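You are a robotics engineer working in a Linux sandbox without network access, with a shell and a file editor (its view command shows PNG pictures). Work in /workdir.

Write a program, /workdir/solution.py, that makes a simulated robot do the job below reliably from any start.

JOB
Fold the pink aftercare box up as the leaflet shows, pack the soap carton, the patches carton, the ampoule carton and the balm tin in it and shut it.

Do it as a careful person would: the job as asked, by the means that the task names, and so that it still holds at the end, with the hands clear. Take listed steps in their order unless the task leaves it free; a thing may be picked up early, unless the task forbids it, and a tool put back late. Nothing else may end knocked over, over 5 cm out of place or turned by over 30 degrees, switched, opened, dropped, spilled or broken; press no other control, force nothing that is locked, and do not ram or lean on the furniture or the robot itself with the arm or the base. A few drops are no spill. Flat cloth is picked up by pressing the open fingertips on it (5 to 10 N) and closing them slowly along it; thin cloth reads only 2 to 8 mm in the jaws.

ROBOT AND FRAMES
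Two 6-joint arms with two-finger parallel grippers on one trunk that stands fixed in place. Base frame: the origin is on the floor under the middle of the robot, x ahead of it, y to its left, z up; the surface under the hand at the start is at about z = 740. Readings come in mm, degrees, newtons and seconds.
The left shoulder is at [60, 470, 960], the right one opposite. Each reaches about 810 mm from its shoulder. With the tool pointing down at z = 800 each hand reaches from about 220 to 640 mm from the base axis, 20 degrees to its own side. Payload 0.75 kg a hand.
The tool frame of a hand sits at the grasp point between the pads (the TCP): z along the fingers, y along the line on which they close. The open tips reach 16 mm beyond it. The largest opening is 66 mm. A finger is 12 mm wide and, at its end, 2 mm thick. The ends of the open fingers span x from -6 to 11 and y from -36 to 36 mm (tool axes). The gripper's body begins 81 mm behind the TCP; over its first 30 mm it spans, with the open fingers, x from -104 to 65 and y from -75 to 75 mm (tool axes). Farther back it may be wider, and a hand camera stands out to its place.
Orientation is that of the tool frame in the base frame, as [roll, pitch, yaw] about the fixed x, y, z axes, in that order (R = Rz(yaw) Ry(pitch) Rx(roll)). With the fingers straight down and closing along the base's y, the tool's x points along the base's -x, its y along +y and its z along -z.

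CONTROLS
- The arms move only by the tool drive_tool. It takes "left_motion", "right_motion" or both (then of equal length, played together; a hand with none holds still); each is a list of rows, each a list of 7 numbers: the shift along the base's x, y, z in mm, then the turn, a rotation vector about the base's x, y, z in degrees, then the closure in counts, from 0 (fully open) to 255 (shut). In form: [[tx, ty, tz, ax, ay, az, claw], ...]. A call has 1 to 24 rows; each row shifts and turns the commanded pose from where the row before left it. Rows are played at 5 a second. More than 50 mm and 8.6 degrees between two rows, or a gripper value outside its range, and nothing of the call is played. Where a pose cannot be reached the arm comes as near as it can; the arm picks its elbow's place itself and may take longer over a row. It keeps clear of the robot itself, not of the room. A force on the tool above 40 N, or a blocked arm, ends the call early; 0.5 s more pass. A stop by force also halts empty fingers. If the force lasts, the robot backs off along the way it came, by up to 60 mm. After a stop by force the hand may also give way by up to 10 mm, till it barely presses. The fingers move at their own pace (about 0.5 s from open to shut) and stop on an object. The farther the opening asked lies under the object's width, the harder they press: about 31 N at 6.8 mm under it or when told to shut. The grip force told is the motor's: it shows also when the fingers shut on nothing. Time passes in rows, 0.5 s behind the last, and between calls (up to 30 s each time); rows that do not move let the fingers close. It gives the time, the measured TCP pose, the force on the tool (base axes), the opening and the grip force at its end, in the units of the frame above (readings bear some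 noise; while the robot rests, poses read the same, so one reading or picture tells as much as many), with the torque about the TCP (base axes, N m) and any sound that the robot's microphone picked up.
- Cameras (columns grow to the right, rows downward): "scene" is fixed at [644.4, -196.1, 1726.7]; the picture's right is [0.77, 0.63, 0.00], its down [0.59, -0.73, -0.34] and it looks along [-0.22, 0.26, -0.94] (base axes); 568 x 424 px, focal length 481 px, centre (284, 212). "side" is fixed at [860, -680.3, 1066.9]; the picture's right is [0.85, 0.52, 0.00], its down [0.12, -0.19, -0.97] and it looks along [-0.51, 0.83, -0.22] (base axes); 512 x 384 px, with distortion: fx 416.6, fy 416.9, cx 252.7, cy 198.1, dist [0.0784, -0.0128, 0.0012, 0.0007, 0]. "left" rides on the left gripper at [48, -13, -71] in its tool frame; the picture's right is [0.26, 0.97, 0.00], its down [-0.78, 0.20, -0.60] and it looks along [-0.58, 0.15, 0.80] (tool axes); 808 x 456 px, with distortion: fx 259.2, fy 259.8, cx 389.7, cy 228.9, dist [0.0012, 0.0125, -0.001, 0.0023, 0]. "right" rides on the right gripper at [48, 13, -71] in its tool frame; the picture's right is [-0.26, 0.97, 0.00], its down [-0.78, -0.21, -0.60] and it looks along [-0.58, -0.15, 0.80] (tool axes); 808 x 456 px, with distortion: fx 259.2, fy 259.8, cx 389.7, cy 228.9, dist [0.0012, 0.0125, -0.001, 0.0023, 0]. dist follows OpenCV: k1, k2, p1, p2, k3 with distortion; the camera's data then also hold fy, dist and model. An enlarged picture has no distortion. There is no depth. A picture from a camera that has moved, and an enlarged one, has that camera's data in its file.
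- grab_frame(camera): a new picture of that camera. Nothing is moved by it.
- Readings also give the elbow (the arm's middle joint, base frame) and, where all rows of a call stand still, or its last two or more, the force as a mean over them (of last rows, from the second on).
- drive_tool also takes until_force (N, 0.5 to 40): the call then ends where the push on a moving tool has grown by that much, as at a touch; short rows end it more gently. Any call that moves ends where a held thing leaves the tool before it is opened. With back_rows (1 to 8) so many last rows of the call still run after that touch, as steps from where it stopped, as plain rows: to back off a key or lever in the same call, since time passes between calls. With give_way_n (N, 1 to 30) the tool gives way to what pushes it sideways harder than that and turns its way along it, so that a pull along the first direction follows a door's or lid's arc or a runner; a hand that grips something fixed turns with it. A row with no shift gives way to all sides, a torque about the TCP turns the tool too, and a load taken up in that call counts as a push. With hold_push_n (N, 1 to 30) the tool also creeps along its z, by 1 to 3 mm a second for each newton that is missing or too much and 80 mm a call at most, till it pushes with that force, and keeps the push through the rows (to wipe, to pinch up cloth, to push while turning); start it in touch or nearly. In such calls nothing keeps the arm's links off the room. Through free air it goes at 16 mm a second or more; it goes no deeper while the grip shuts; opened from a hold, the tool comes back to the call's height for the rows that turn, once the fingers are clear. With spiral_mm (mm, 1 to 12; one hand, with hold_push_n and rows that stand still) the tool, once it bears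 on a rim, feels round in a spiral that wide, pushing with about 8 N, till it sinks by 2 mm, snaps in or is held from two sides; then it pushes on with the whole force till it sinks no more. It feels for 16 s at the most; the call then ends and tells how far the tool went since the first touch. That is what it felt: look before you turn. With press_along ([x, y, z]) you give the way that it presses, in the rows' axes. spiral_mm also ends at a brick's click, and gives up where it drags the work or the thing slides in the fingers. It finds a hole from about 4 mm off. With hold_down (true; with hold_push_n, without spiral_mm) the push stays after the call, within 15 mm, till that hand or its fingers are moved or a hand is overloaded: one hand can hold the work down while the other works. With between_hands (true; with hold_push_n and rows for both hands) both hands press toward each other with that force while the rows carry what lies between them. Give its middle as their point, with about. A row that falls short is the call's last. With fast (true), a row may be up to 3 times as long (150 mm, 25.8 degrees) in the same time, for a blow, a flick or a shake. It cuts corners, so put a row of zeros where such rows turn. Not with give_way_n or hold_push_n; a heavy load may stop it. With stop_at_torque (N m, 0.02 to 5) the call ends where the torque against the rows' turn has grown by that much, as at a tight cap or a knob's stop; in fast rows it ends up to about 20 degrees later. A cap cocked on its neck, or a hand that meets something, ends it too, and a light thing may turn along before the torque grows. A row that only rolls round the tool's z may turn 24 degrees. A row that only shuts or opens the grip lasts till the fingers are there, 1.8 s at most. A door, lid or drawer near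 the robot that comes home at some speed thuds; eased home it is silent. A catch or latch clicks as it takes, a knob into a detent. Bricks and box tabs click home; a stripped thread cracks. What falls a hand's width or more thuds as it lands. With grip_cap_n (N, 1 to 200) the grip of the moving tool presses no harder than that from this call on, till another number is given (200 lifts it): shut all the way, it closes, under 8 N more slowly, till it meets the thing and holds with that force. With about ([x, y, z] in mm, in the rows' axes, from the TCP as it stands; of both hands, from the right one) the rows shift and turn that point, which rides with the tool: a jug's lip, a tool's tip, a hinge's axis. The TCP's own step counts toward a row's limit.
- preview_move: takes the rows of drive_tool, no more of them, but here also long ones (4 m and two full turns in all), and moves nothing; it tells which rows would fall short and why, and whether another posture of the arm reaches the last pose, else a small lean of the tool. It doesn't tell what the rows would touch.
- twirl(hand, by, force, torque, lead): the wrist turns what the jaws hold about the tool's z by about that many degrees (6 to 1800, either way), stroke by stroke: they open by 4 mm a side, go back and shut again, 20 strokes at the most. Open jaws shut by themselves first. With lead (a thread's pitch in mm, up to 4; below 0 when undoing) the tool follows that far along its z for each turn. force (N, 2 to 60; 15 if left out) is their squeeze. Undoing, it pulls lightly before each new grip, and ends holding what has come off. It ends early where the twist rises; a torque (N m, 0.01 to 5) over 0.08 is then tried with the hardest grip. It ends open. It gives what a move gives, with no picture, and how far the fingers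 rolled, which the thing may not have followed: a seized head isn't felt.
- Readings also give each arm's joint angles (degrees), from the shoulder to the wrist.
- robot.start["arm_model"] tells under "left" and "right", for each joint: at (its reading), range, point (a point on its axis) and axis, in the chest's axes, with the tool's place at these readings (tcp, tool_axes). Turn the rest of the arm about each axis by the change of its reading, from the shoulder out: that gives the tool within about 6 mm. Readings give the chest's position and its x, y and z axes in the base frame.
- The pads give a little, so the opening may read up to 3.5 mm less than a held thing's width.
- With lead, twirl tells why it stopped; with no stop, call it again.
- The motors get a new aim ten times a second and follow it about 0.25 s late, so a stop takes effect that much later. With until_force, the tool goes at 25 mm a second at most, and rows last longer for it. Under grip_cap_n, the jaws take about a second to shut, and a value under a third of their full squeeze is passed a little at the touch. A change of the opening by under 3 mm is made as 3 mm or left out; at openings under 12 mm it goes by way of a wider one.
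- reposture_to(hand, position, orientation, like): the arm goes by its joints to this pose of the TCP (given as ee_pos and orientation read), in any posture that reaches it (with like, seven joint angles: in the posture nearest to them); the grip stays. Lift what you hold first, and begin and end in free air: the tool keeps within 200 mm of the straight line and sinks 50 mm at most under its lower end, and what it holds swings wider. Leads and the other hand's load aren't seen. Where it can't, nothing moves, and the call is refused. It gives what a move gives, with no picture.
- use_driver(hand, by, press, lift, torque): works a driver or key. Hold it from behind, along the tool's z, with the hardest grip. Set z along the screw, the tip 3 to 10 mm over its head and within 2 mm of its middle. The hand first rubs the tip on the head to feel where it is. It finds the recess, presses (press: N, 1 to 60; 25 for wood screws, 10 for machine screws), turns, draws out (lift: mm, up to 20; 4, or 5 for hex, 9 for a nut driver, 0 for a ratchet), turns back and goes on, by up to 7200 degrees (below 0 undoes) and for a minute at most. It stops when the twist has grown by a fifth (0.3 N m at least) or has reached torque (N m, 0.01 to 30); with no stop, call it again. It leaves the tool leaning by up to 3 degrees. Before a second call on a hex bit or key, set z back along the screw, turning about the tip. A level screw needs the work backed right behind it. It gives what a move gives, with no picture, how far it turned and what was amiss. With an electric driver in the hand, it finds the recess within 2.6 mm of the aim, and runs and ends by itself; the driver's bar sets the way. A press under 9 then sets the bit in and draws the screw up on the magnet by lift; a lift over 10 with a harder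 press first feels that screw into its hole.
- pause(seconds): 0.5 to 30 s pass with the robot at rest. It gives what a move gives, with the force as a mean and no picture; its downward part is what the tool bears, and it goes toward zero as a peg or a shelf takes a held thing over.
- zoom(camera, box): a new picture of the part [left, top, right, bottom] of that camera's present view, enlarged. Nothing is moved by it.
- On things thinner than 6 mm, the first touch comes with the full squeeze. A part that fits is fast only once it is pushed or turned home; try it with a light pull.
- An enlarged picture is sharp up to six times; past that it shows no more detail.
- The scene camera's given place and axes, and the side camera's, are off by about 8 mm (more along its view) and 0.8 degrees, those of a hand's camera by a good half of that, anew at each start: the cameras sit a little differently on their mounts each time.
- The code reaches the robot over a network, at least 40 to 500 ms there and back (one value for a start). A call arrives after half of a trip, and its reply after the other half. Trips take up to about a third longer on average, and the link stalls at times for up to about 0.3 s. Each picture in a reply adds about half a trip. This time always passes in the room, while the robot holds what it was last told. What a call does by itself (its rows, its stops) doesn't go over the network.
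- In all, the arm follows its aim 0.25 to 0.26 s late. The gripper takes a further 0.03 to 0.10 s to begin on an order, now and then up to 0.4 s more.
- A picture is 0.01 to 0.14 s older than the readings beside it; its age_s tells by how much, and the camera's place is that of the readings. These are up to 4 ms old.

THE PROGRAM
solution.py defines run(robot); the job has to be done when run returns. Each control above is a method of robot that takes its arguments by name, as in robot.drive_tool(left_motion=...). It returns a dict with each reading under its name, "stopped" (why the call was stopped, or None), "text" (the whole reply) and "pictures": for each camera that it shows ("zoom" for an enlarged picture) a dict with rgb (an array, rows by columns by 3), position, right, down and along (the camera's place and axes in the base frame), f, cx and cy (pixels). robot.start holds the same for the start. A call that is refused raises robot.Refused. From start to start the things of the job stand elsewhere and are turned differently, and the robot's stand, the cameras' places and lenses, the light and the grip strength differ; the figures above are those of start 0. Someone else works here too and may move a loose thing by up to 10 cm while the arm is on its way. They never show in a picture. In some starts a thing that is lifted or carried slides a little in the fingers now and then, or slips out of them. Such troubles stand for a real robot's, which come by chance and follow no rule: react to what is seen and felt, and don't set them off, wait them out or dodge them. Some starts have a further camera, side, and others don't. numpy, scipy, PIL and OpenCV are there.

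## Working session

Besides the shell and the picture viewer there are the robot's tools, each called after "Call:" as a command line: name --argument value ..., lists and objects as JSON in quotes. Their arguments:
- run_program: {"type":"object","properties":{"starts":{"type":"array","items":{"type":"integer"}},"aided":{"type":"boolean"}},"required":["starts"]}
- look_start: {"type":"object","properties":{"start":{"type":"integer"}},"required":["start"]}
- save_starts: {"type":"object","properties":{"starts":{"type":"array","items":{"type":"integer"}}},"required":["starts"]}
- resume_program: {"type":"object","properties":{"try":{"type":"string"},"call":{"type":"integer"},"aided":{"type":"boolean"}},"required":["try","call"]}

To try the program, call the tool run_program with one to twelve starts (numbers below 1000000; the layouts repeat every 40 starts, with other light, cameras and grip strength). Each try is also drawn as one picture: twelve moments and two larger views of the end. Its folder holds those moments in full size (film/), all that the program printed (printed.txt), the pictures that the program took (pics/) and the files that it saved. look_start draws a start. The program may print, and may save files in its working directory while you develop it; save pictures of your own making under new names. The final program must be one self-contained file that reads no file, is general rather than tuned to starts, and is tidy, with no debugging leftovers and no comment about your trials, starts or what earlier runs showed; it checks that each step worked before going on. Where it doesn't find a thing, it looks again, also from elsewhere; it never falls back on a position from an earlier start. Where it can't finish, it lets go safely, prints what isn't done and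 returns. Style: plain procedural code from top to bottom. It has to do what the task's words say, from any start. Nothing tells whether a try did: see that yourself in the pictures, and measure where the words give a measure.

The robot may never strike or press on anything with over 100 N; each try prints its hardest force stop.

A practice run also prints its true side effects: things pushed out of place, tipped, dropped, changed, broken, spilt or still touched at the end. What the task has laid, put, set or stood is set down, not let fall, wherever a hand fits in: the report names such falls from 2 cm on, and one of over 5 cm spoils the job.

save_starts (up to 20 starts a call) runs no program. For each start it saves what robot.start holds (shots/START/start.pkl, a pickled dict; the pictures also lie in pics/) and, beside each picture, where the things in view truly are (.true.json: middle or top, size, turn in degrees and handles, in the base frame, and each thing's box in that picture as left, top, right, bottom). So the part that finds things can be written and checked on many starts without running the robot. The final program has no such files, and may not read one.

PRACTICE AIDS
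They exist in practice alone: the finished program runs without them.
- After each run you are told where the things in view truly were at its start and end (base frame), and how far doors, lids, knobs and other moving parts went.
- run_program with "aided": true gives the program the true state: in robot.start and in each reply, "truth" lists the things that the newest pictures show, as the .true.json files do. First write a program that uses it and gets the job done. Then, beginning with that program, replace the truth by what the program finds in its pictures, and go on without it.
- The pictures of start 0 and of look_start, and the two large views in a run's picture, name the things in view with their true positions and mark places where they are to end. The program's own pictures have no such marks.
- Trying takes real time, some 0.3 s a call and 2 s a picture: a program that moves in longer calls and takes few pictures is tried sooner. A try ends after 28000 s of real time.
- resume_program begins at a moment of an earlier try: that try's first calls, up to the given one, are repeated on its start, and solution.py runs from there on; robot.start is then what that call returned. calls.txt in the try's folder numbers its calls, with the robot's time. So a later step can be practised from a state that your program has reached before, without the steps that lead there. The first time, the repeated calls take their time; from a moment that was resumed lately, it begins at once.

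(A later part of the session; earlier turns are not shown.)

```bash
cd /workdir && cp keep/final100.py solution.py && cat prog/j_shut.py && ls runs/102_start131 && cat runs/102_start131/log.txt | head -100
```

```text
# ---------------------------------------------------------------- shutting the lid

SHUTTING_PLACE = (350, 55, -42)
AJAR = 148.0   # the sum of the back wall's and the lid's angles at which the right hand takes over


def corner_pose(wall, total, r, width, push=0, off=(0, 0, 0)):
    """The left hand's front finger lies on the lid, r from its crease, and its rear one behind the back wall."""
    tilt = np.interp(total, (50, 100, AJAR), (40, 46, 48))
    out = 2.5 + max(0, (123 - r) * np.tan(np.radians(115 - tilt - total))) * (total < 100)
    return pose(lid_point(wall, total, r, out) + off, lean(0, -tilt), (-1, 0, 0), width, -1, push * slope(total + 90))


def backing_pose(r, push=0, off=(0, 0, 0)):
    """The left hand's front finger keeps the lid ajar, and its rear one pushes on the back wall with this force."""
    tip = lid_point(90, AJAR, r, 2.5)
    return pose(tip + off, lean(0, -48), (-1, 0, 0), (68.5 - tip[1]) / cosd(48), -1, (0, -push, -100 / r))


def backstop_pose(y, z=38, push=0):
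    return pose((0, y, z), lean(-35, 40), (0, -1, 0), 24, push=(0, push, 0))


def front_view():
    return pose((0, -120, 130), lean(0, 30), (0, -1, 0), OPEN)


def tuck_pose(total, flap, push=0, off=(0, 0, 0)):
    """The right hand's near fingertip lies on the flap, and its far one on the lid or just over it."""
    inward = slope(total + flap + 90)
    tip = lid_point(90, total, 123.2) + 22 * slope(total + flap) - 1.2 * inward
    return pose(tip + off, lean(0, max(3, total - 149)), (-1, 0, 0), 44, -1, push * inward)


def press_pose(total, push=0, up=0, width=OPEN):
    """The right hand's far fingertip lies on the lid, and its near one is in front of it."""
    return pose(lid_point(90, total, 82, 1.2) + up * UP, lean(0, 3), (-1, 0, 0), width, 1, -push * UP)


def swing_lid_over():
    """The right hand keeps the box from sliding while the left stands the back wall up and bends the lid over."""
    wall, start = lid_angles()
    lid = start - wall
    # once the lid's crease is soft, the push has to come close to it, or the wings land on the back ears
    soft = lid > 20
    rising = [(now, total, np.interp(total, (80, 100), (85, 10 if soft else 44)),
               12 if soft else np.interp(total, (60, 90), (46, OPEN)))
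              for now, total in np.linspace((wall, start), (90, 90 + max(lid, 10)), 7)]
    bending = [] if soft else [(90, total, 44, OPEN, 7) for total in (115, 130)]
    rise('left', 220)
    travel('left', corner_pose(*rising[0], off=(0, 32, 150)))
    travel('right', backstop_pose(-90, 110))
    go(right=backstop_pose(-88))
    go(30, right=backstop_pose(-73))
    go(left=[corner_pose(*rising[0], off=off) for off in ((0, 32, 5), 8 * slope(start - 90))])
    go(50, cap=30, left=[corner_pose(*stage, np.interp(stage[0], (wall, 90), (1, 2.5 + soft))) for stage in rising])
    go(40, left=[corner_pose(*stage) for stage in bending] + [backing_pose(44, 4)] * 2, right=backstop_pose(-73, push=4 if soft else 6))
    if off_aim('left')[2] > 9:
        raise Trouble('the lid meets resistance')
    wait(3)
    go(30, left=[backing_pose(44, 0.5)] * 3, right=backstop_pose(-73, push=1))
    go(right=[backstop_pose(-100, 45), backstop_pose(-125, 80), front_view()])
    state['angles'].update({'back wall': 90, 'lid': AJAR - 90})
    if not look('right', [{'lid': lid} for lid in range(42, 75, 4)] + LID_STAGES) or lid_angles()[1] < 134:
        raise Trouble('the lid has slipped from under the left hand')


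def tuck_flap():
    """The right hand bends the flap, guides it in behind the front wall and presses the lid home.

    The left hand keeps the box from sliding away, from where it now touches the back wall.
    """
    start, flap = lid_angles()[1], state['angles']['flap']
    behind = np.array([0, tip_now('left', 1)[1] - 70.5, 0])
    go(right=[tuck_pose(start, flap, off=off) for off in ((0, -20, 45), (0, 2, 25), (0, 0, 5))])
    for share in (0.33, 0.67, 1):
        go(40, cap=30, right=tuck_pose(start, flap + share * (99 - flap), 6.5 * share),
           left=backing_pose(44 - 24 * share, 5 * share, behind))
    stages = [stage for stage in ((150, 105), (155, 109), (159, 109), (163, 107), (167, 103)) if stage[0] > start]
    for deeper in (0, 6, 12):
        if bear_down('right', [tuck_pose(*stage, 7, (0, deeper, 0)) for stage in stages], 40, 5, 4):
            break
    else:
        raise Trouble('the flap lands on the front wall')
    go(40, right=[press_pose(173, 3, width=50), press_pose(177, 3), press_pose(182, 7)], left=backing_pose(20, 2, behind + 3 * UP))
    wait(4)
    go(30, right=[press_pose(180), press_pose(180, up=20)], left=backing_pose(44, off=(0, 30, 20)))
    go(right=press_pose(180, up=90), left=backing_pose(44, off=(0, 60, 130)))
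    state['angles'].update(SHUT_LID)


def settle_front():
    """The right hand presses the doubled front wall down once more, now that the flap leans on it."""
    def at(y, height, press=0):
        return pose((0, y, height), lean(0, -8), (0, -1, 0), push=-press * UP)

    state['angles'].update(SHUT_LID)
    approach('right', front_view)
    travel('right', at(-61, 100))
    aim = land_on_ridge('right', at, -61)
    go(25, right=at(aim, 54, 25))
    wait(20)
    go(60, right=[at(aim, 56), at(aim, 110)])
    park('right')


def shut_lid():
    for _ in range(3):
        park('left')
        shift_box(*SHUTTING_PLACE, 15)
        approach('right', front_view, around('flap', 20))
        park('right')
        look_at_lid(still=True)
        if lid_angles()[1] < 130:
            swing_lid_over()
            tuck_flap()
            park('right')
            look_at_lid()
        if lid_angles()[1] > 172:
            park('left')
            settle_front()
            look_at_lid()
        if lid_angles()[1] > 172:
            return park('left')
    raise Trouble('the lid does not stay shut')
calls.txt
film
film.png
log.txt
looks.pkl
pics
printed.txt
solution.py
trace.txt
 look 7 shut_lid r   268/0.89/0.7 [347,56,-42] err [-2,3,0] nudge 0.1 fl=61(54)
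 look 11 shut_lid l   163/0.98/0.8 [347,56,-42] err [-2,3,0] nudge 0.2 bw=38(38) lid=-1(-1) fl=55(54)
   ~ swing_lid_over 20 wt83 fw90 iw96 bw90 lid56 rfe90 fl54 rbe90 lbe90 lfe90 [351,56,-42,0]
 look 24 swing_lid_over r   134/0.98/0.8 [349,59,-42] err [-2,3,0] nudge 0.0 bw=90(90) lid=59(57) fl=53(54)
   swing_lid_over 24 ->  
   ~ tuck_flap 26 fl54 bw90 lid57 rbe90 lbe90 wt83 rw91 lw88 iw96 fw90 [351,56,-42,0]
   ~ tuck_flap 28 fl65 bw90 lid61 lbe90 rbe90 wt83 iw96 fw90 rw91 lw88 [350,54,-42,0]
   ~ tuck_flap 30 fl81 bw88 lid64 lbe89 rbe89 wt83 iw96 rw91 fw90 lw88 [349,53,-42,0]
   ~ tuck_flap 32 fl102 bw86 lid65 rbe89 lbe89 wt83 iw96 rw91 fw90 lw88 [348,53,-42,0]
   ~ bear_down 34 fl116 bw85 lid67 rbe89 lbe89 wt83 rw91 iw96 fw90 lw88 [348,53,-42,0]
   ~ bear_down 36 fl114 bw85 lid68 wt83 rbe89 lbe89 iw96 rw91 fw90 lw88 [348,53,-42,0]
   ~ bear_down 38 fl114 bw86 lid68 wt83 lbe89 rbe89 iw96 fw90 rw91 rfe90 [348,52,-42,0]
   ~ bear_down 40 fl114 bw86 lid73 wt83 lbe89 rbe89 iw96 fw90 rw91 rfe90 [348,52,-42,0]
   ~ bear_down 42 fl114 bw87 lid75 wt83 iw96 lbe89 rbe89 fw90 rfe90 rw91 [348,52,-42,0]
   ~ bear_down 44 fl114 bw89 wt83 lid77 iw96 fw90 lbe90 rbe90 rfe90 rw91 [348,53,-42,0]
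   ~ tuck_flap 46 wt83 bw90 iw96 fl87 fw90 lid93 rfe90 lbe90 rbe90 lfe90 [347,52,-42,0]
   ~ tuck_flap 48 wt83 bw90 iw96 fl87 fw90 lid93 rfe90 lbe90 rbe90 lfe90 [347,52,-42,0]
   ~ tuck_flap 50 wt83 fl86 lid94 iw96 bw88 fw90 rfe90 rbe89 lbe89 lfe90 [347,52,-42,0]
   ~ tuck_flap 52 wt83 lid94 fl86 iw96 fw90 rfe90 lfe90 rw91 rs90 lw88 [347,52,-42,0]
   tuck_flap 52 ->  
 look 56 shut_lid l   86/0.97/2.2 [349,55,-43] err [2,3,-1] nudge 0.0 bw=84(88) lid=96(94) fl=85(86)
 look 60 settle_front r   156/0.97/0.7 [345,57,-43] err [-2,5,-1] nudge 0.5 
   land_on_ridge 63 right -61 -> -60 
   ~ settle_front 66 wt92 fl85 iw89 fw90 lid94 lfe90 rfe90 lw88 rw91 ls90 [347,52,-42,0]
   ~ settle_front 68 wt93 fl85 iw87 fw90 lid94 lfe90 rfe90 lw88 rw91 ls90 [347,52,-42,0]
   ~ settle_front 70 wt93 fl85 iw87 fw90 lid94 lfe90 rfe90 lw88 rw91 ls90 [347,52,-42,0]
   ~ settle_front 72 wt93 fl85 iw87 fw90 lid94 lfe90 rfe90 lw88 rw91 ls90 [347,52,-42,0]
 look 77 shut_lid l   89/0.99/2.2 [348,55,-43] err [1,4,-1] nudge 0.1 wt=84(93) bw=84(88) lid=95(94) fl=85(85)
   ~ end 79 lbe89 lw88 ls90 bw88 lid94 rbe89 lfe90 rfe90 wt93 fl85 [347,51,-42,0]
```

```bash
cd /workdir && cat runs/102_start131/trace.txt | cut -c1-220 | sed -n 1,70p; cat prog/c_motion.py; cat exp/shut131.py
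```

```text
1 run  l [-52.4,148.4,240.9] off [-2.7,1,-3.1] F [4,-2,-0] w 66.0/66 g 0.0 r [-4,-168.7,129.4] off [-139.6,208.8,-114.7] F [0,-2,1] w 65.7/66 g 0.0
2 travel  l [-171.6,151.1,240.9] off [-0.3,0.2,-0] F [-1,1,-1] w 66.0/66 g 0.0 r [-1.5,-121.3,129.4] off [0,0,0] F [1,-1,2] w 65.7/66 g 0.1
3 travel  l [-167.9,152.2,244.1] off [0.5,1,0.1] F [-5,0,-2] w 66.0/66 g 0.1
4 travel  l [-167.9,152.2,244.2] off [0.5,1,0.2] F [-6,-1,-2] w 66.0/66 g 0.3 r [-1.4,-121.3,129.4] off [0.1,0.1,-0] F [-1,2,-1] w 65.7/66 g 0.0
5 travel  r [-1.6,-121,129.8] off [-1.5,-0.9,-0.2] F [2,-5,1] w 65.7/66 g 0.0
6 look  l [-167.9,152.2,244.2] off [0.5,1,0.2] F [-4,-0,-1] w 66.0/66 g 0.0 r [-1.6,-121,129.8] off [-1.5,-0.9,-0.2] F [2,-5,1] w 65.7/66 g 0.0
8 travel  r [209.1,-263.8,245.3] off [-0.1,-0.1,1.3] F [-0,-0,-4] w 65.7/66 g 0.1
9 travel  l [-40,110.4,249] off [-0.1,0.4,-1] F [-6,0,-1] w 66.0/66 g 0.1
10 look  l [-39.5,110.3,249.2] off [0.4,0.3,-0.8] F [-6,-0,-2] w 66.0/66 g 0.1 r [208.9,-264.3,245.7] off [-0.3,-0.5,1.7] F [-1,-1,-4] w 65.7/66 g 0.0
12 travel  l [-1.4,245,194.2] off [-1.4,1.9,0] F [-11,-6,-1] w 45.9/46 g 0.1
13 travel  r [-0.3,-92.6,108.5] off [-0.3,-2.5,-1.5] F [0,1,3] w 25.5/24 g 0.0
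14 swing_lid_over  r [-1.1,-88.9,37.8] off [-1,-0.8,-0.1] F [1,-3,3] w 25.5/24 g 0.0
15 swing_lid_over  r [-1.8,-74.2,37.8] off [-1.8,-1.1,-0.2] F [0,-6,3] w 25.5/24 g 0.1
16 swing_lid_over  l [-0.2,214.5,38.7] off [-0.2,-1.4,0.8] F [10,5,-4] w 45.9/46 g 0.1
17 swing_lid_over  l [-0.9,82.6,70.7] off [-0.8,-1.6,-1.6] F [-1,2,2] w 63.6/66 g 0.0
18 swing_lid_over  l [-2,51.5,56] off [-2,1.9,-0.4] F [-1,6,7] w 57.0/57 g 1.7 r [1.5,-68.8,40.8] off [1.6,4.1,2.8] F [-1,-5,-3] w 25.5/24 g 0.1
19 swing_lid_over  l [-1.8,51.5,56] off [-1.8,1.9,-0.5] F [1,6,6] w 57.0/57 g 1.5 r [1.5,-68.8,40.8] off [1.6,4.1,2.8] F [-0,-5,-3] w 25.5/24 g 0.2
21 swing_lid_over  l [-2.2,52.3,54.7] off [-2.2,2.8,-1.8] F [-4,0,4] w 57.0/57 g 1.0 r [0.6,-73.5,37.9] off [0.7,-0.5,-0.2] F [0,1,1] w 22.8/24 g 0.1
22 swing_lid_over  r [-0.4,-119.6,131.6] off [-0.3,0.3,1.6] F [3,-4,-1] w 66.0/66 g 0.0
23 look  l [-2.3,52.3,54.6] off [-2.3,2.8,-1.9] F [-4,-0,4] w 56.7/57 g 1.2 r [-0.1,-119.6,131.8] off [-0.1,0.4,1.8] F [1,-3,-1] w 66.0/66 g 0.1
25 tuck_flap  r [-0.5,-38.5,114.4] off [-0.5,-0.8,-1.2] F [-1,1,2] w 43.8/44 g 0.0
27 tuck_flap  l [-3.9,49.3,52.4] off [-3.8,-0.3,-3.6] F [-5,-0,3] w 47.1/47 g 0.2 r [-0.7,-36.1,104.1] off [-0.7,-1.1,-1.3] F [1,-11,2] w 44.1/44 g 0.5
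29 tuck_flap  l [-3.8,53,51.9] off [-3.7,-0.2,-3.6] F [-8,2,4] w 36.9/36 g 0.9 r [-0.6,-31.4,99.8] off [-0.6,-0.4,-1.1] F [2,-14,2] w 44.4/44 g 2.1
31 tuck_flap  l [-3,56.2,51.9] off [-2.8,-0.4,-3.1] F [-7,4,5] w 27.0/26 g 1.2 r [-0.8,-26.7,98.4] off [-0.8,-0.5,0.6] F [2,-15,3] w 44.7/44 g 3.0
33 bear_down  r [-0.6,-22.3,96.3] off [-0.6,2.6,2.3] F [2,-18,3] w 44.7/44 g 3.1
35 bear_down  r [1.8,-24.4,88.8] off [1.8,2.2,4] F [-3,11,0] w 44.4/44 g 1.1
37 bear_down  r [2.1,-26.1,85.5] off [2,0.4,0.6] F [-0,2,3] w 44.4/44 g 1.3
39 bear_down  r [2.3,-28.3,78] off [2.3,0.4,-0.2] F [-2,8,1] w 44.4/44 g 1.7
41 bear_down  r [1.8,-30.3,71.9] off [1.8,0.7,0.3] F [-1,7,-1] w 44.4/44 g 1.1
43 bear_down  r [1.8,-32.4,65.8] off [1.8,1.3,1] F [-1,7,-1] w 44.4/44 g 1.0
45 tuck_flap  l [-4.1,55.1,52.9] off [-3.8,-1.5,-5.2] F [-2,-0,-2] w 26.4/26 g 0.1 r [0.9,-49.5,47.3] off [0.9,-1.1,-1.5] F [-0,3,9] w 66.0/66 g 0.0
47 tuck_flap  l [-4.1,55.1,52.9] off [-3.8,-1.5,-5.2] F [-2,0,-2] w 26.4/26 g 0.0 r [0.8,-49.3,47.3] off [0.9,-0.9,-1.5] F [-1,4,8] w 66.0/66 g 0.1
49 tuck_flap  l [-1.5,80.1,73.1] off [-1.4,0.5,-3.4] F [0,1,-5] w 56.4/57 g 0.0 r [0.5,-48.3,73.2] off [0.6,0.2,1.6] F [0,-0,-4] w 66.0/66 g 0.1
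51 tuck_flap  l [-1.2,112.2,184.3] off [-1.2,2.6,-2.1] F [1,-0,-4] w 56.4/57 g 0.0 r [0.2,-48.2,145.9] off [0.3,0.2,4.2] F [1,-0,-4] w 66.0/66 g 0.1
53 travel  r [207.3,-269.3,244.2] off [-0.8,-0.7,0.2] F [1,6,1] w 66.0/66 g 0.0
54 travel  l [-40.7,110.8,250.1] off [-0.7,0.8,0.1] F [6,1,1] w 66.0/66 g 0.1
55 look  l [-40.9,111.4,250] off [-0.8,1.4,0] F [7,1,1] w 66.0/66 g 0.1 r [206.9,-270.1,243.8] off [-1.1,-1.5,-0.2] F [0,6,2] w 66.0/66 g 0.2
57 travel  l [-170.8,150,243.2] off [-1.4,-0.1,-0.8] F [2,-0,1] w 66.0/66 g 0.2
58 travel  r [-0.8,-122.1,129.7] off [-0.8,-2,-0.3] F [0,2,2] w 66.0/66 g 0.1
59 look  l [-171.3,150.8,242.8] off [-1.9,0.6,-1.2] F [2,0,2] w 66.0/66 g 0.0 r [-1,-121.7,128.4] off [-1,-1.6,-1.6] F [0,0,3] w 66.0/66 g 0.1
61 travel  r [0.8,-60.9,100.1] off [0.8,0.1,0] F [2,-12,-1] w 0.0/0 g 25.7
62 land_on_ridge  r [0.2,-60.6,67.5] off [0.3,-0.6,-0.5] F [-0,3,2] w 0.0/0 g 26.1
63 land_on_ridge  r [0.5,-61.6,53.3] off [0.6,-1.5,-0.8] F [1,-9,9] w 0.0/0 g 25.7
64 settle_front  r [0.8,-61.2,52.4] off [0.8,-1.2,-1.6] F [-0,-2,23] w 0.0/0 g 25.4
65 settle_front  l [-167.1,151.6,242.8] off [-2,0.7,-1.2] F [1,-1,2] w 66.0/66 g 0.1 r [0.8,-61.3,52.2] off [0.8,-1.2,-1.8] F [-1,-2,23] w 0.0/0 g 25.6
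67 settle_front  l [-167.1,151.6,242.8] off [-2,0.7,-1.2] F [1,-0,1] w 66.0/66 g 0.2 r [0.8,-61.3,52] off [0.8,-1.3,-2] F [-0,-1,22] w 0.0/0 g 25.3
69 settle_front  l [-167.1,151.6,242.8] off [-2,0.7,-1.2] F [2,0,2] w 66.0/66 g 0.2 r [0.8,-61.3,52] off [0.8,-1.3,-2] F [-0,-2,23] w 0.0/0 g 25.6
71 settle_front  l [-167.1,151.6,242.8] off [-2,0.7,-1.2] F [2,0,1] w 66.0/66 g 0.0 r [0.8,-61.3,52] off [0.8,-1.3,-2] F [0,-3,24] w 0.0/0 g 25.2
73 settle_front  r [-0.4,-60.2,112.2] off [-0.3,-0.2,2.2] F [0,1,-4] w 0.0/0 g 25.8
74 travel  r [213.2,-261.2,243.2] off [-1,0,-0.8] F [1,6,1] w 66.0/66 g 0.0
75 travel  l [-39.4,111.1,249.6] off [0.6,1.1,-0.4] F [-5,1,-1] w 66.0/66 g 0.0
76 look  l [-39,110.2,249.7] off [1,0.2,-0.3] F [-6,0,-2] w 66.0/66 g 0.1 r [213.3,-261.9,243] off [-0.9,-0.7,-1] F [1,7,2] w 66.0/66 g 0.0
78 travel  l [-170.5,150.9,243.2] off [-1.3,0.5,-0.8] F [1,1,1] w 66.0/66 g 0.1


# ---------------------------------------------------------------- moving

# p and R: the tool in the base frame; width: the gap between the tips; load: the force and torque
# that it is to exert; squeeze: how far under that width the jaws are told to shut
Pose = namedtuple('Pose', 'p R width load squeeze')

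BASE = (np.eye(3), np.zeros(3))
OPEN = 66.0
SHUT = 66.0   # as a squeeze: all the way
TIP = np.array([4.0, 0.0, 16.0])   # the middle of the shut tips, in the tool's axes
SHOULDER = {'left': np.array([60, 470, 960.0]), 'right': np.array([60, -470, 960.0])}

# The joints are soft, so each command leads its aim by what the joint will fall short.
SAG = np.radians([0, 0.15, 0.1, 0.6, 0.55, 0])              # per N m of the arm's own weight
YIELD = np.radians([0.72, 0.22, 0.27, 1.5, 0.62, 5])        # per N m of load
FRICTION = np.radians([0.24, 0.24, 0.24, 0.2, 0.2, 0.42])   # against the way it moves
GEAR_FRICTION = np.radians([0, 0.072, 0.09, 0, 0, 0])       # likewise, per N m that the motor gives

# The looks refine one estimate: each joint's lasting offset from its reading (degrees), a nudge
# on top of it that holds only near the present posture, and the box's x, y and yaw.
OFFSETS = {'left': slice(0, 6), 'right': slice(6, 12)}
NUDGES = {'left': slice(12, 18), 'right': slice(18, 24)}
PLACE = slice(24, 27)
OFFSET_SPREAD = (1, 0.5, 0.5, 2, 1.5, 2)
NUDGE_SPREAD = (0.15, 0.2, 0.3, 0.25, 0.3, 0.3)


def note_halt(hand):
    """After a halt the hand is held about where it is, and later rows count from there."""
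    arm, q = arms[hand], read_joints(hand)
    arm.update(sent=chain(arm['model'], q - SAG * gravity_torque(arm['model'], q))[:2], adrift=True)


def note(reply):
    """Keeps the newest readings, counts the clicks that were heard, and notices when a held item is gone."""
    state['readings'] = reply
    state['clicks'] += sum(line.count('click') for line in reply['text'].splitlines() if line.startswith('heard'))
    if reply['stopped']:
        for hand in HANDS:
            note_halt(hand)
    name = arms['right']['holds']
    if name and reading('right', 'gripper_width') < 8:
        arms['right']['holds'] = None
        for hand in HANDS:
            take_stock(hand)
        state['items'][name] = state['items'][name][0], np.array([*read_pose('right')[0][:2], TABLE])
        raise Slip(f'the {name} has slipped out of the fingers')


def reading(hand, name):
    return state['readings'][f'{hand}_{name}']


def read_pose(hand):
    R = Rotation.from_euler('xyz', reading(hand, 'orientation'), degrees=True).as_matrix()
    return np.array(reading(hand, 'ee_pos')), R


def read_joints(hand):
    q = np.radians(reading(hand, 'joint angles'))[JOINTS]
    return solve_joints(arms[hand]['model'], *read_pose(hand), q)[0]


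def joint_error(hand):
    """By how much the joints truly stand off their readings."""
    return np.radians(state['estimate'][OFFSETS[hand]] + state['estimate'][NUDGES[hand]])


def true_joints(hand):
    return read_joints(hand) + joint_error(hand)


def forget(part, spread):
    """Makes this part of the estimate as uncertain as the spread says."""
    covariance = state['covariance']
    covariance[part], covariance[:, part] = 0, 0
    covariance[part, part] = np.diag(np.square(spread))


def tip_offset(width, finger):
    """A fingertip in the tool's axes: finger is 1 or -1, along the tool's y, or 0 for the middle."""
    return TIP + (0, finger * width / 2, 0)


def pose(tip, z, x, width=0.0, finger=0, push=(0, 0, 0), squeeze=0.0, frame=None):
    """The pose that puts a fingertip at this place, fingers along z, and pushes there with that force.

    Places and directions are in the box frame, unless another is given.
    """
    R_frame, t_frame = frame or state['box']
    R, force = R_frame @ tool_axes(z, x), R_frame @ push
    offset = R @ tip_offset(width, finger)
    return Pose(t_frame + R_frame @ tip - offset, R, width, np.r_[force, np.cross(offset, force)] / 1000, squeeze)


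def reaching_pose(hand, tip, width=0.0, push=(0, 0, 0), least=0):
    """The pose that puts the tips at this point of the base frame, leaning as far as the reach demands."""
    outward = (tip - SHOULDER[hand]) * (1, 1, 0)
    tilt = max(least, np.degrees(np.arcsin(np.clip((np.linalg.norm(outward) - 560) / 221, 0, 0.7))))
    z = sind(tilt) * unit(outward) - cosd(tilt) * UP
    return pose(tip + UP * 5 * sind(tilt), z, -outward, width, push=push, frame=BASE)


def tip_now(hand, finger=0):
    """Where a fingertip is, in the box frame."""
    p, R = chain(arms[hand]['model'], true_joints(hand))[:2]
    tip = p + R @ tip_offset(reading(hand, 'gripper_width'), finger)
    return (tip - state['box'][1]) @ state['box'][0]


def commands_for(hand, path, speed, rows=None):
    """The poses and claw counts to command, five a second, so that the hand follows this path."""
    arm, commands = arms[hand], []
    for end in path:
        start = arm['aim']
        turn = rotation_vector(end.R @ start.R.T)
        # the joints do not all lag alike, so a hand that presses hard has to turn slowly
        spin = 35 if np.linalg.norm(end.load[:3]) < 0.0075 else 15
        seconds = max(np.linalg.norm(end.p - start.p) / speed, np.degrees(np.linalg.norm(turn)) / spin,
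                      abs(end.width - start.width) / min(120, 0.7 * speed),
                      100 * np.linalg.norm(end.load[:3] - start.load[:3]))
        count = rows or max(1, int(np.ceil(5 * seconds - 0.001)))
        for share in np.arange(1, count + 1) / count:
            q, miss = solve_joints(arm['model'], start.p + share * (end.p - start.p),
                                   rotation(share * turn) @ start.R, arm['q'])
            if miss > 1:
                raise Trouble(f'the {hand} hand cannot reach a pose')
            torque = chain(arm['model'], q)[2].T @ (start.load + share * (end.load - start.load))
            loaded, weight = q - joint_error(hand) + YIELD * torque, gravity_torque(arm['model'], q)
            arm['way'] = np.clip(arm['way'] + np.degrees(loaded - arm['loaded']) / 0.15, -1, 1)
            arm['q'], arm['loaded'] = q, loaded
            arm['command'] = loaded - SAG * weight + (FRICTION + GEAR_FRICTION * np.abs(torque - weight)) * arm['way']
            asked = 0 if arm['holds'] else start.width + share * (end.width - start.width) - end.squeeze
            commands.append((*chain(arm['model'], arm['command'])[:2], round(255 * np.clip(1 - asked / OPEN, 0, 1))))
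        arm['aim'] = end
    return commands


def take_stock(hand):
    """Lets the next move begin where the hand has got to."""
    arm = arms[hand]
    arm['q'] = arm['loaded'] = true_joints(hand)
    arm['aim'] = Pose(*chain(arm['model'], arm['q'])[:2], reading(hand, 'gripper_width'), np.zeros(6), 0)


def rows_for(hand, poses):
    """The rows of steps through these poses, and where each of them ends."""
    p, R = arms[hand]['sent']
    rows, ends = [], []
    for p_next, R_next, claw in poses:
        step = np.r_[p_next - p, np.degrees(rotation_vector(R_next @ R.T))]
        step /= max(1, np.linalg.norm(step[:3]) / 49, np.linalg.norm(step[3:]) / 8.5)
        p, R = p + step[:3], rotation(np.radians(step[3:])) @ R
        rows.append([*step.tolist(), int(claw)])
        ends.append((p, R))
    return rows, ends


def play(commands, **options):
    """Sends the commanded poses to the robot. A row that falls short ends a call; after a near miss the rest follow."""
    first, count, missed = 0, max(len(poses) for poses in commands.values()), 0
    while first < count:
        motions, ends, played = {}, {}, min(24, count - first)
        for hand, poses in commands.items():
            part = [poses[min(i, len(poses) - 1)] for i in range(first, first + played)]
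            motions[f'{hand}_motion'], ends[hand] = rows_for(hand, part)
            arms[hand]['last'] = part[-1]
        reply = state['robot'].drive_tool(**motions, **options)
        for hand, row, miss in re.findall(r'(left|right) hand out of reach.*?row (\d+).*?short by (\d+)', reply['text']):
            arms[hand]['adrift'] = True
            played, missed = min(played, int(row)), missed + max(2, int(miss))
        for hand in commands:
            arms[hand]['sent'] = ends[hand][played - 1]
        note(reply)
        if missed > 12:
            for hand in commands:
                note_halt(hand)
            raise Trouble('a hand is hindered by the robot itself')
        if reply['stopped']:
            if 'left the tool' not in reply['stopped']:
                raise Trouble(reply['stopped'])
            played = max(0, int(re.search(r'row (\d+)', reply['stopped']).group(1)) - 1)
            for hand in set(HANDS) - set(commands):
                play({hand: [arms[hand]['last']]})
            if arms['right']['holds']:
                wait(1)
        first += played


def go(speed=120, cap=None, **paths):
    """Moves one hand or both through poses, at that many mm a second, with the grip capped."""
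    options = {'grip_cap_n': cap} if cap else {}
    play({hand: commands_for(hand, path if isinstance(path, list) else [path], speed)
          for hand, path in paths.items()}, **options)


def off_aim(hand):
    return chain(arms[hand]['model'], true_joints(hand))[0] - arms[hand]['aim'].p


def bear_down(hand, path, speed, most, patience):
    """Follows the path pose by pose, pushes the harder the more the hand has stayed behind, and waits for it.

    Returns whether the hand got to the end.
    """
    extra = np.zeros(3)
    for target in path:
        for _ in range(patience):
            go(speed, **{hand: [target._replace(load=target.load + np.r_[extra / 1000, 0, 0, 0])] * 3})
            off = off_aim(hand)
            extra = np.clip(extra - off * (0.15, 0.15, 0.4), (-4, -4, -most), (4, 4, 0))
            if off[2] < 3.5:
                break
        else:
            return False
    return True


def wait(seconds):
    note(state['robot'].pause(seconds=seconds))


def set_command(hand, p, R):
    """Gives the arm an absolute pose, from which later rows count. For free air only."""
    angles = Rotation.from_matrix(R).as_euler('xyz', degrees=True)
    note(state['robot'].reposture_to(hand=hand, position=p.tolist(), orientation=angles.tolist(),
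                                     like=reading(hand, 'joint angles')))
    arms[hand].update(sent=(p, R), adrift=False)


def resync(hand):
    """After a stop the robot counts its rows from a pose that is known only roughly."""
    if arms[hand]['adrift']:
        with suppress(state['robot'].Refused):
            set_command(hand, *arms[hand]['sent'])


def posture(hand, target):
    """The joint angles for this pose with the forearm and the wrist rolled least, and their miss."""
    side = 1 if hand == 'left' else -1
    tries = [solve_joints(arms[hand]['model'], target.p, target.R, [0.7 * side, 0.5, 1.6, forearm, 1.0, wrist])
             for forearm in (0, -1.2, 1.2) for wrist in (-2, 0, 2)]
    return min(tries, key=lambda found: 100 * found[1] + np.abs(found[0]) @ (0, 0, 0, 1, 0, 0.3) + 5 * (found[0][4] < 0))


def within_reach(hand, target):
    """Whether the arm gets there easily, with the hand clear of the robot's stand."""
    q, miss = posture(hand, target)
    return miss < 1 and q[1] < 1.13 and q[2] > 0.45 and 0.25 < q[4] < 2.1 and target.p[0] > 205


def travel(hand, target):
    """Goes through free air in an arch, and by the joints, which keeps clear of the wrist's singularity."""
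    resync(hand)
    arm = arms[hand]
    start, (end, miss) = arm['q'], posture(hand, target)
    if miss > 1:
        raise Trouble(f'the {hand} hand cannot reach a pose')
    shares = np.linspace(0, 1, int(np.abs(end - start).max() / 0.1) + 3)[1:]
    arch = np.array([0, -min(0.09, 0.3 * np.abs(end - start)[:3].max()), 0, 0, 0, 0])
    state['estimate'][NUDGES[hand]] = 0
    forget(NUDGES[hand], NUDGE_SPREAD)
    path = [chain(arm['model'], start + share * (end - start) + np.sin(np.pi * share) * arch) for share in shares]
    go(200, **{hand: [Pose(p, R, target.width, np.zeros(6), target.squeeze) for p, R, _, _ in path]})


def rise(hand, height):
    """Lifts the tips straight up to this height over the table, if they are lower."""
    aim = arms[hand]['aim']
    lowest = min((aim.p + aim.R @ tip_offset(aim.width, finger))[2] for finger in (1, -1))
    if lowest < TABLE + height:
        go(**{hand: aim._replace(p=aim.p + UP * (TABLE + height - lowest), load=np.zeros(6))})
    resync(hand)


def park(hand):
    side = 1 if hand == 'left' else -1
    travel(hand, Pose(np.array([330, 280 * side, 1000.0]), tool_axes(-UP, (-1, 0, 0)), OPEN, np.zeros(6), 0))


def start_up(robot):
    state.update(robot=robot, readings=robot.start, clicks=0, estimate=np.zeros(27), covariance=np.zeros((27, 27)),
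                 angles=dict.fromkeys(NAMES[1:], 0.0), guesses=(), items={})
    arms.update({hand: dict(model=arm_model(robot.start, hand), way=np.zeros(6), holds=None) for hand in HANDS})
    for hand, arm in arms.items():
        side = 1 if hand == 'left' else -1
        forget(OFFSETS[hand], OFFSET_SPREAD)
        p, R = np.array([330, 280 * side, 1000.0]), tool_axes(-UP, (-1, 0, 0))
        set_command(hand, p, R)
        arm['q'] = arm['loaded'] = read_joints(hand)
        arm.update(aim=Pose(p, R, OPEN, np.zeros(6), 0), last=(p, R, 0))
        arm['mount'] = (orthonormal([(0.256 * side, 0.9667, 0), (-0.7757, 0.2053 * side, -0.5968),
                                     (-0.5769, 0.1527 * side, 0.8024)]), np.array([48, -12.4 * side, -71.0]))

_go=go
def go(*a,**k):
    _go(*a,**k)
    f=sys._getframe(1).f_code.co_name
    if f in('tuck_flap','bear_down','bend_flap','guide_flap'): peek(f,(0,-30,60),110)
def run(robot):
    robot=Spy(robot)
    first,_,DBG['cams'],s,a,r=pickle.loads(zlib.decompress(base64.b64decode(list(BLOB.values())[0]))); state.update(s,robot=robot); arms.update(a)
    for h in HANDS: arms[h]['aim']=Pose(*arms[h]['aim'])
    state['readings']=robot.pause(seconds=0.5)
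    for h in HANDS: note_halt(h); take_stock(h); arms[h]['last']=(*arms[h]['sent'],0)
    state['box']=flat_frame(*SHUTTING_PLACE); state['clicks']=2
    state['angles'].update(ROLLED_IN,**{'back wall':38,'lid':0,'flap':50,'left wing':89,'right wing':89,'left back ear':85,'right back ear':85})
    try: shut_lid()
    except Trouble as e: LOG('TROUBLE',e)
    peek('end')
```

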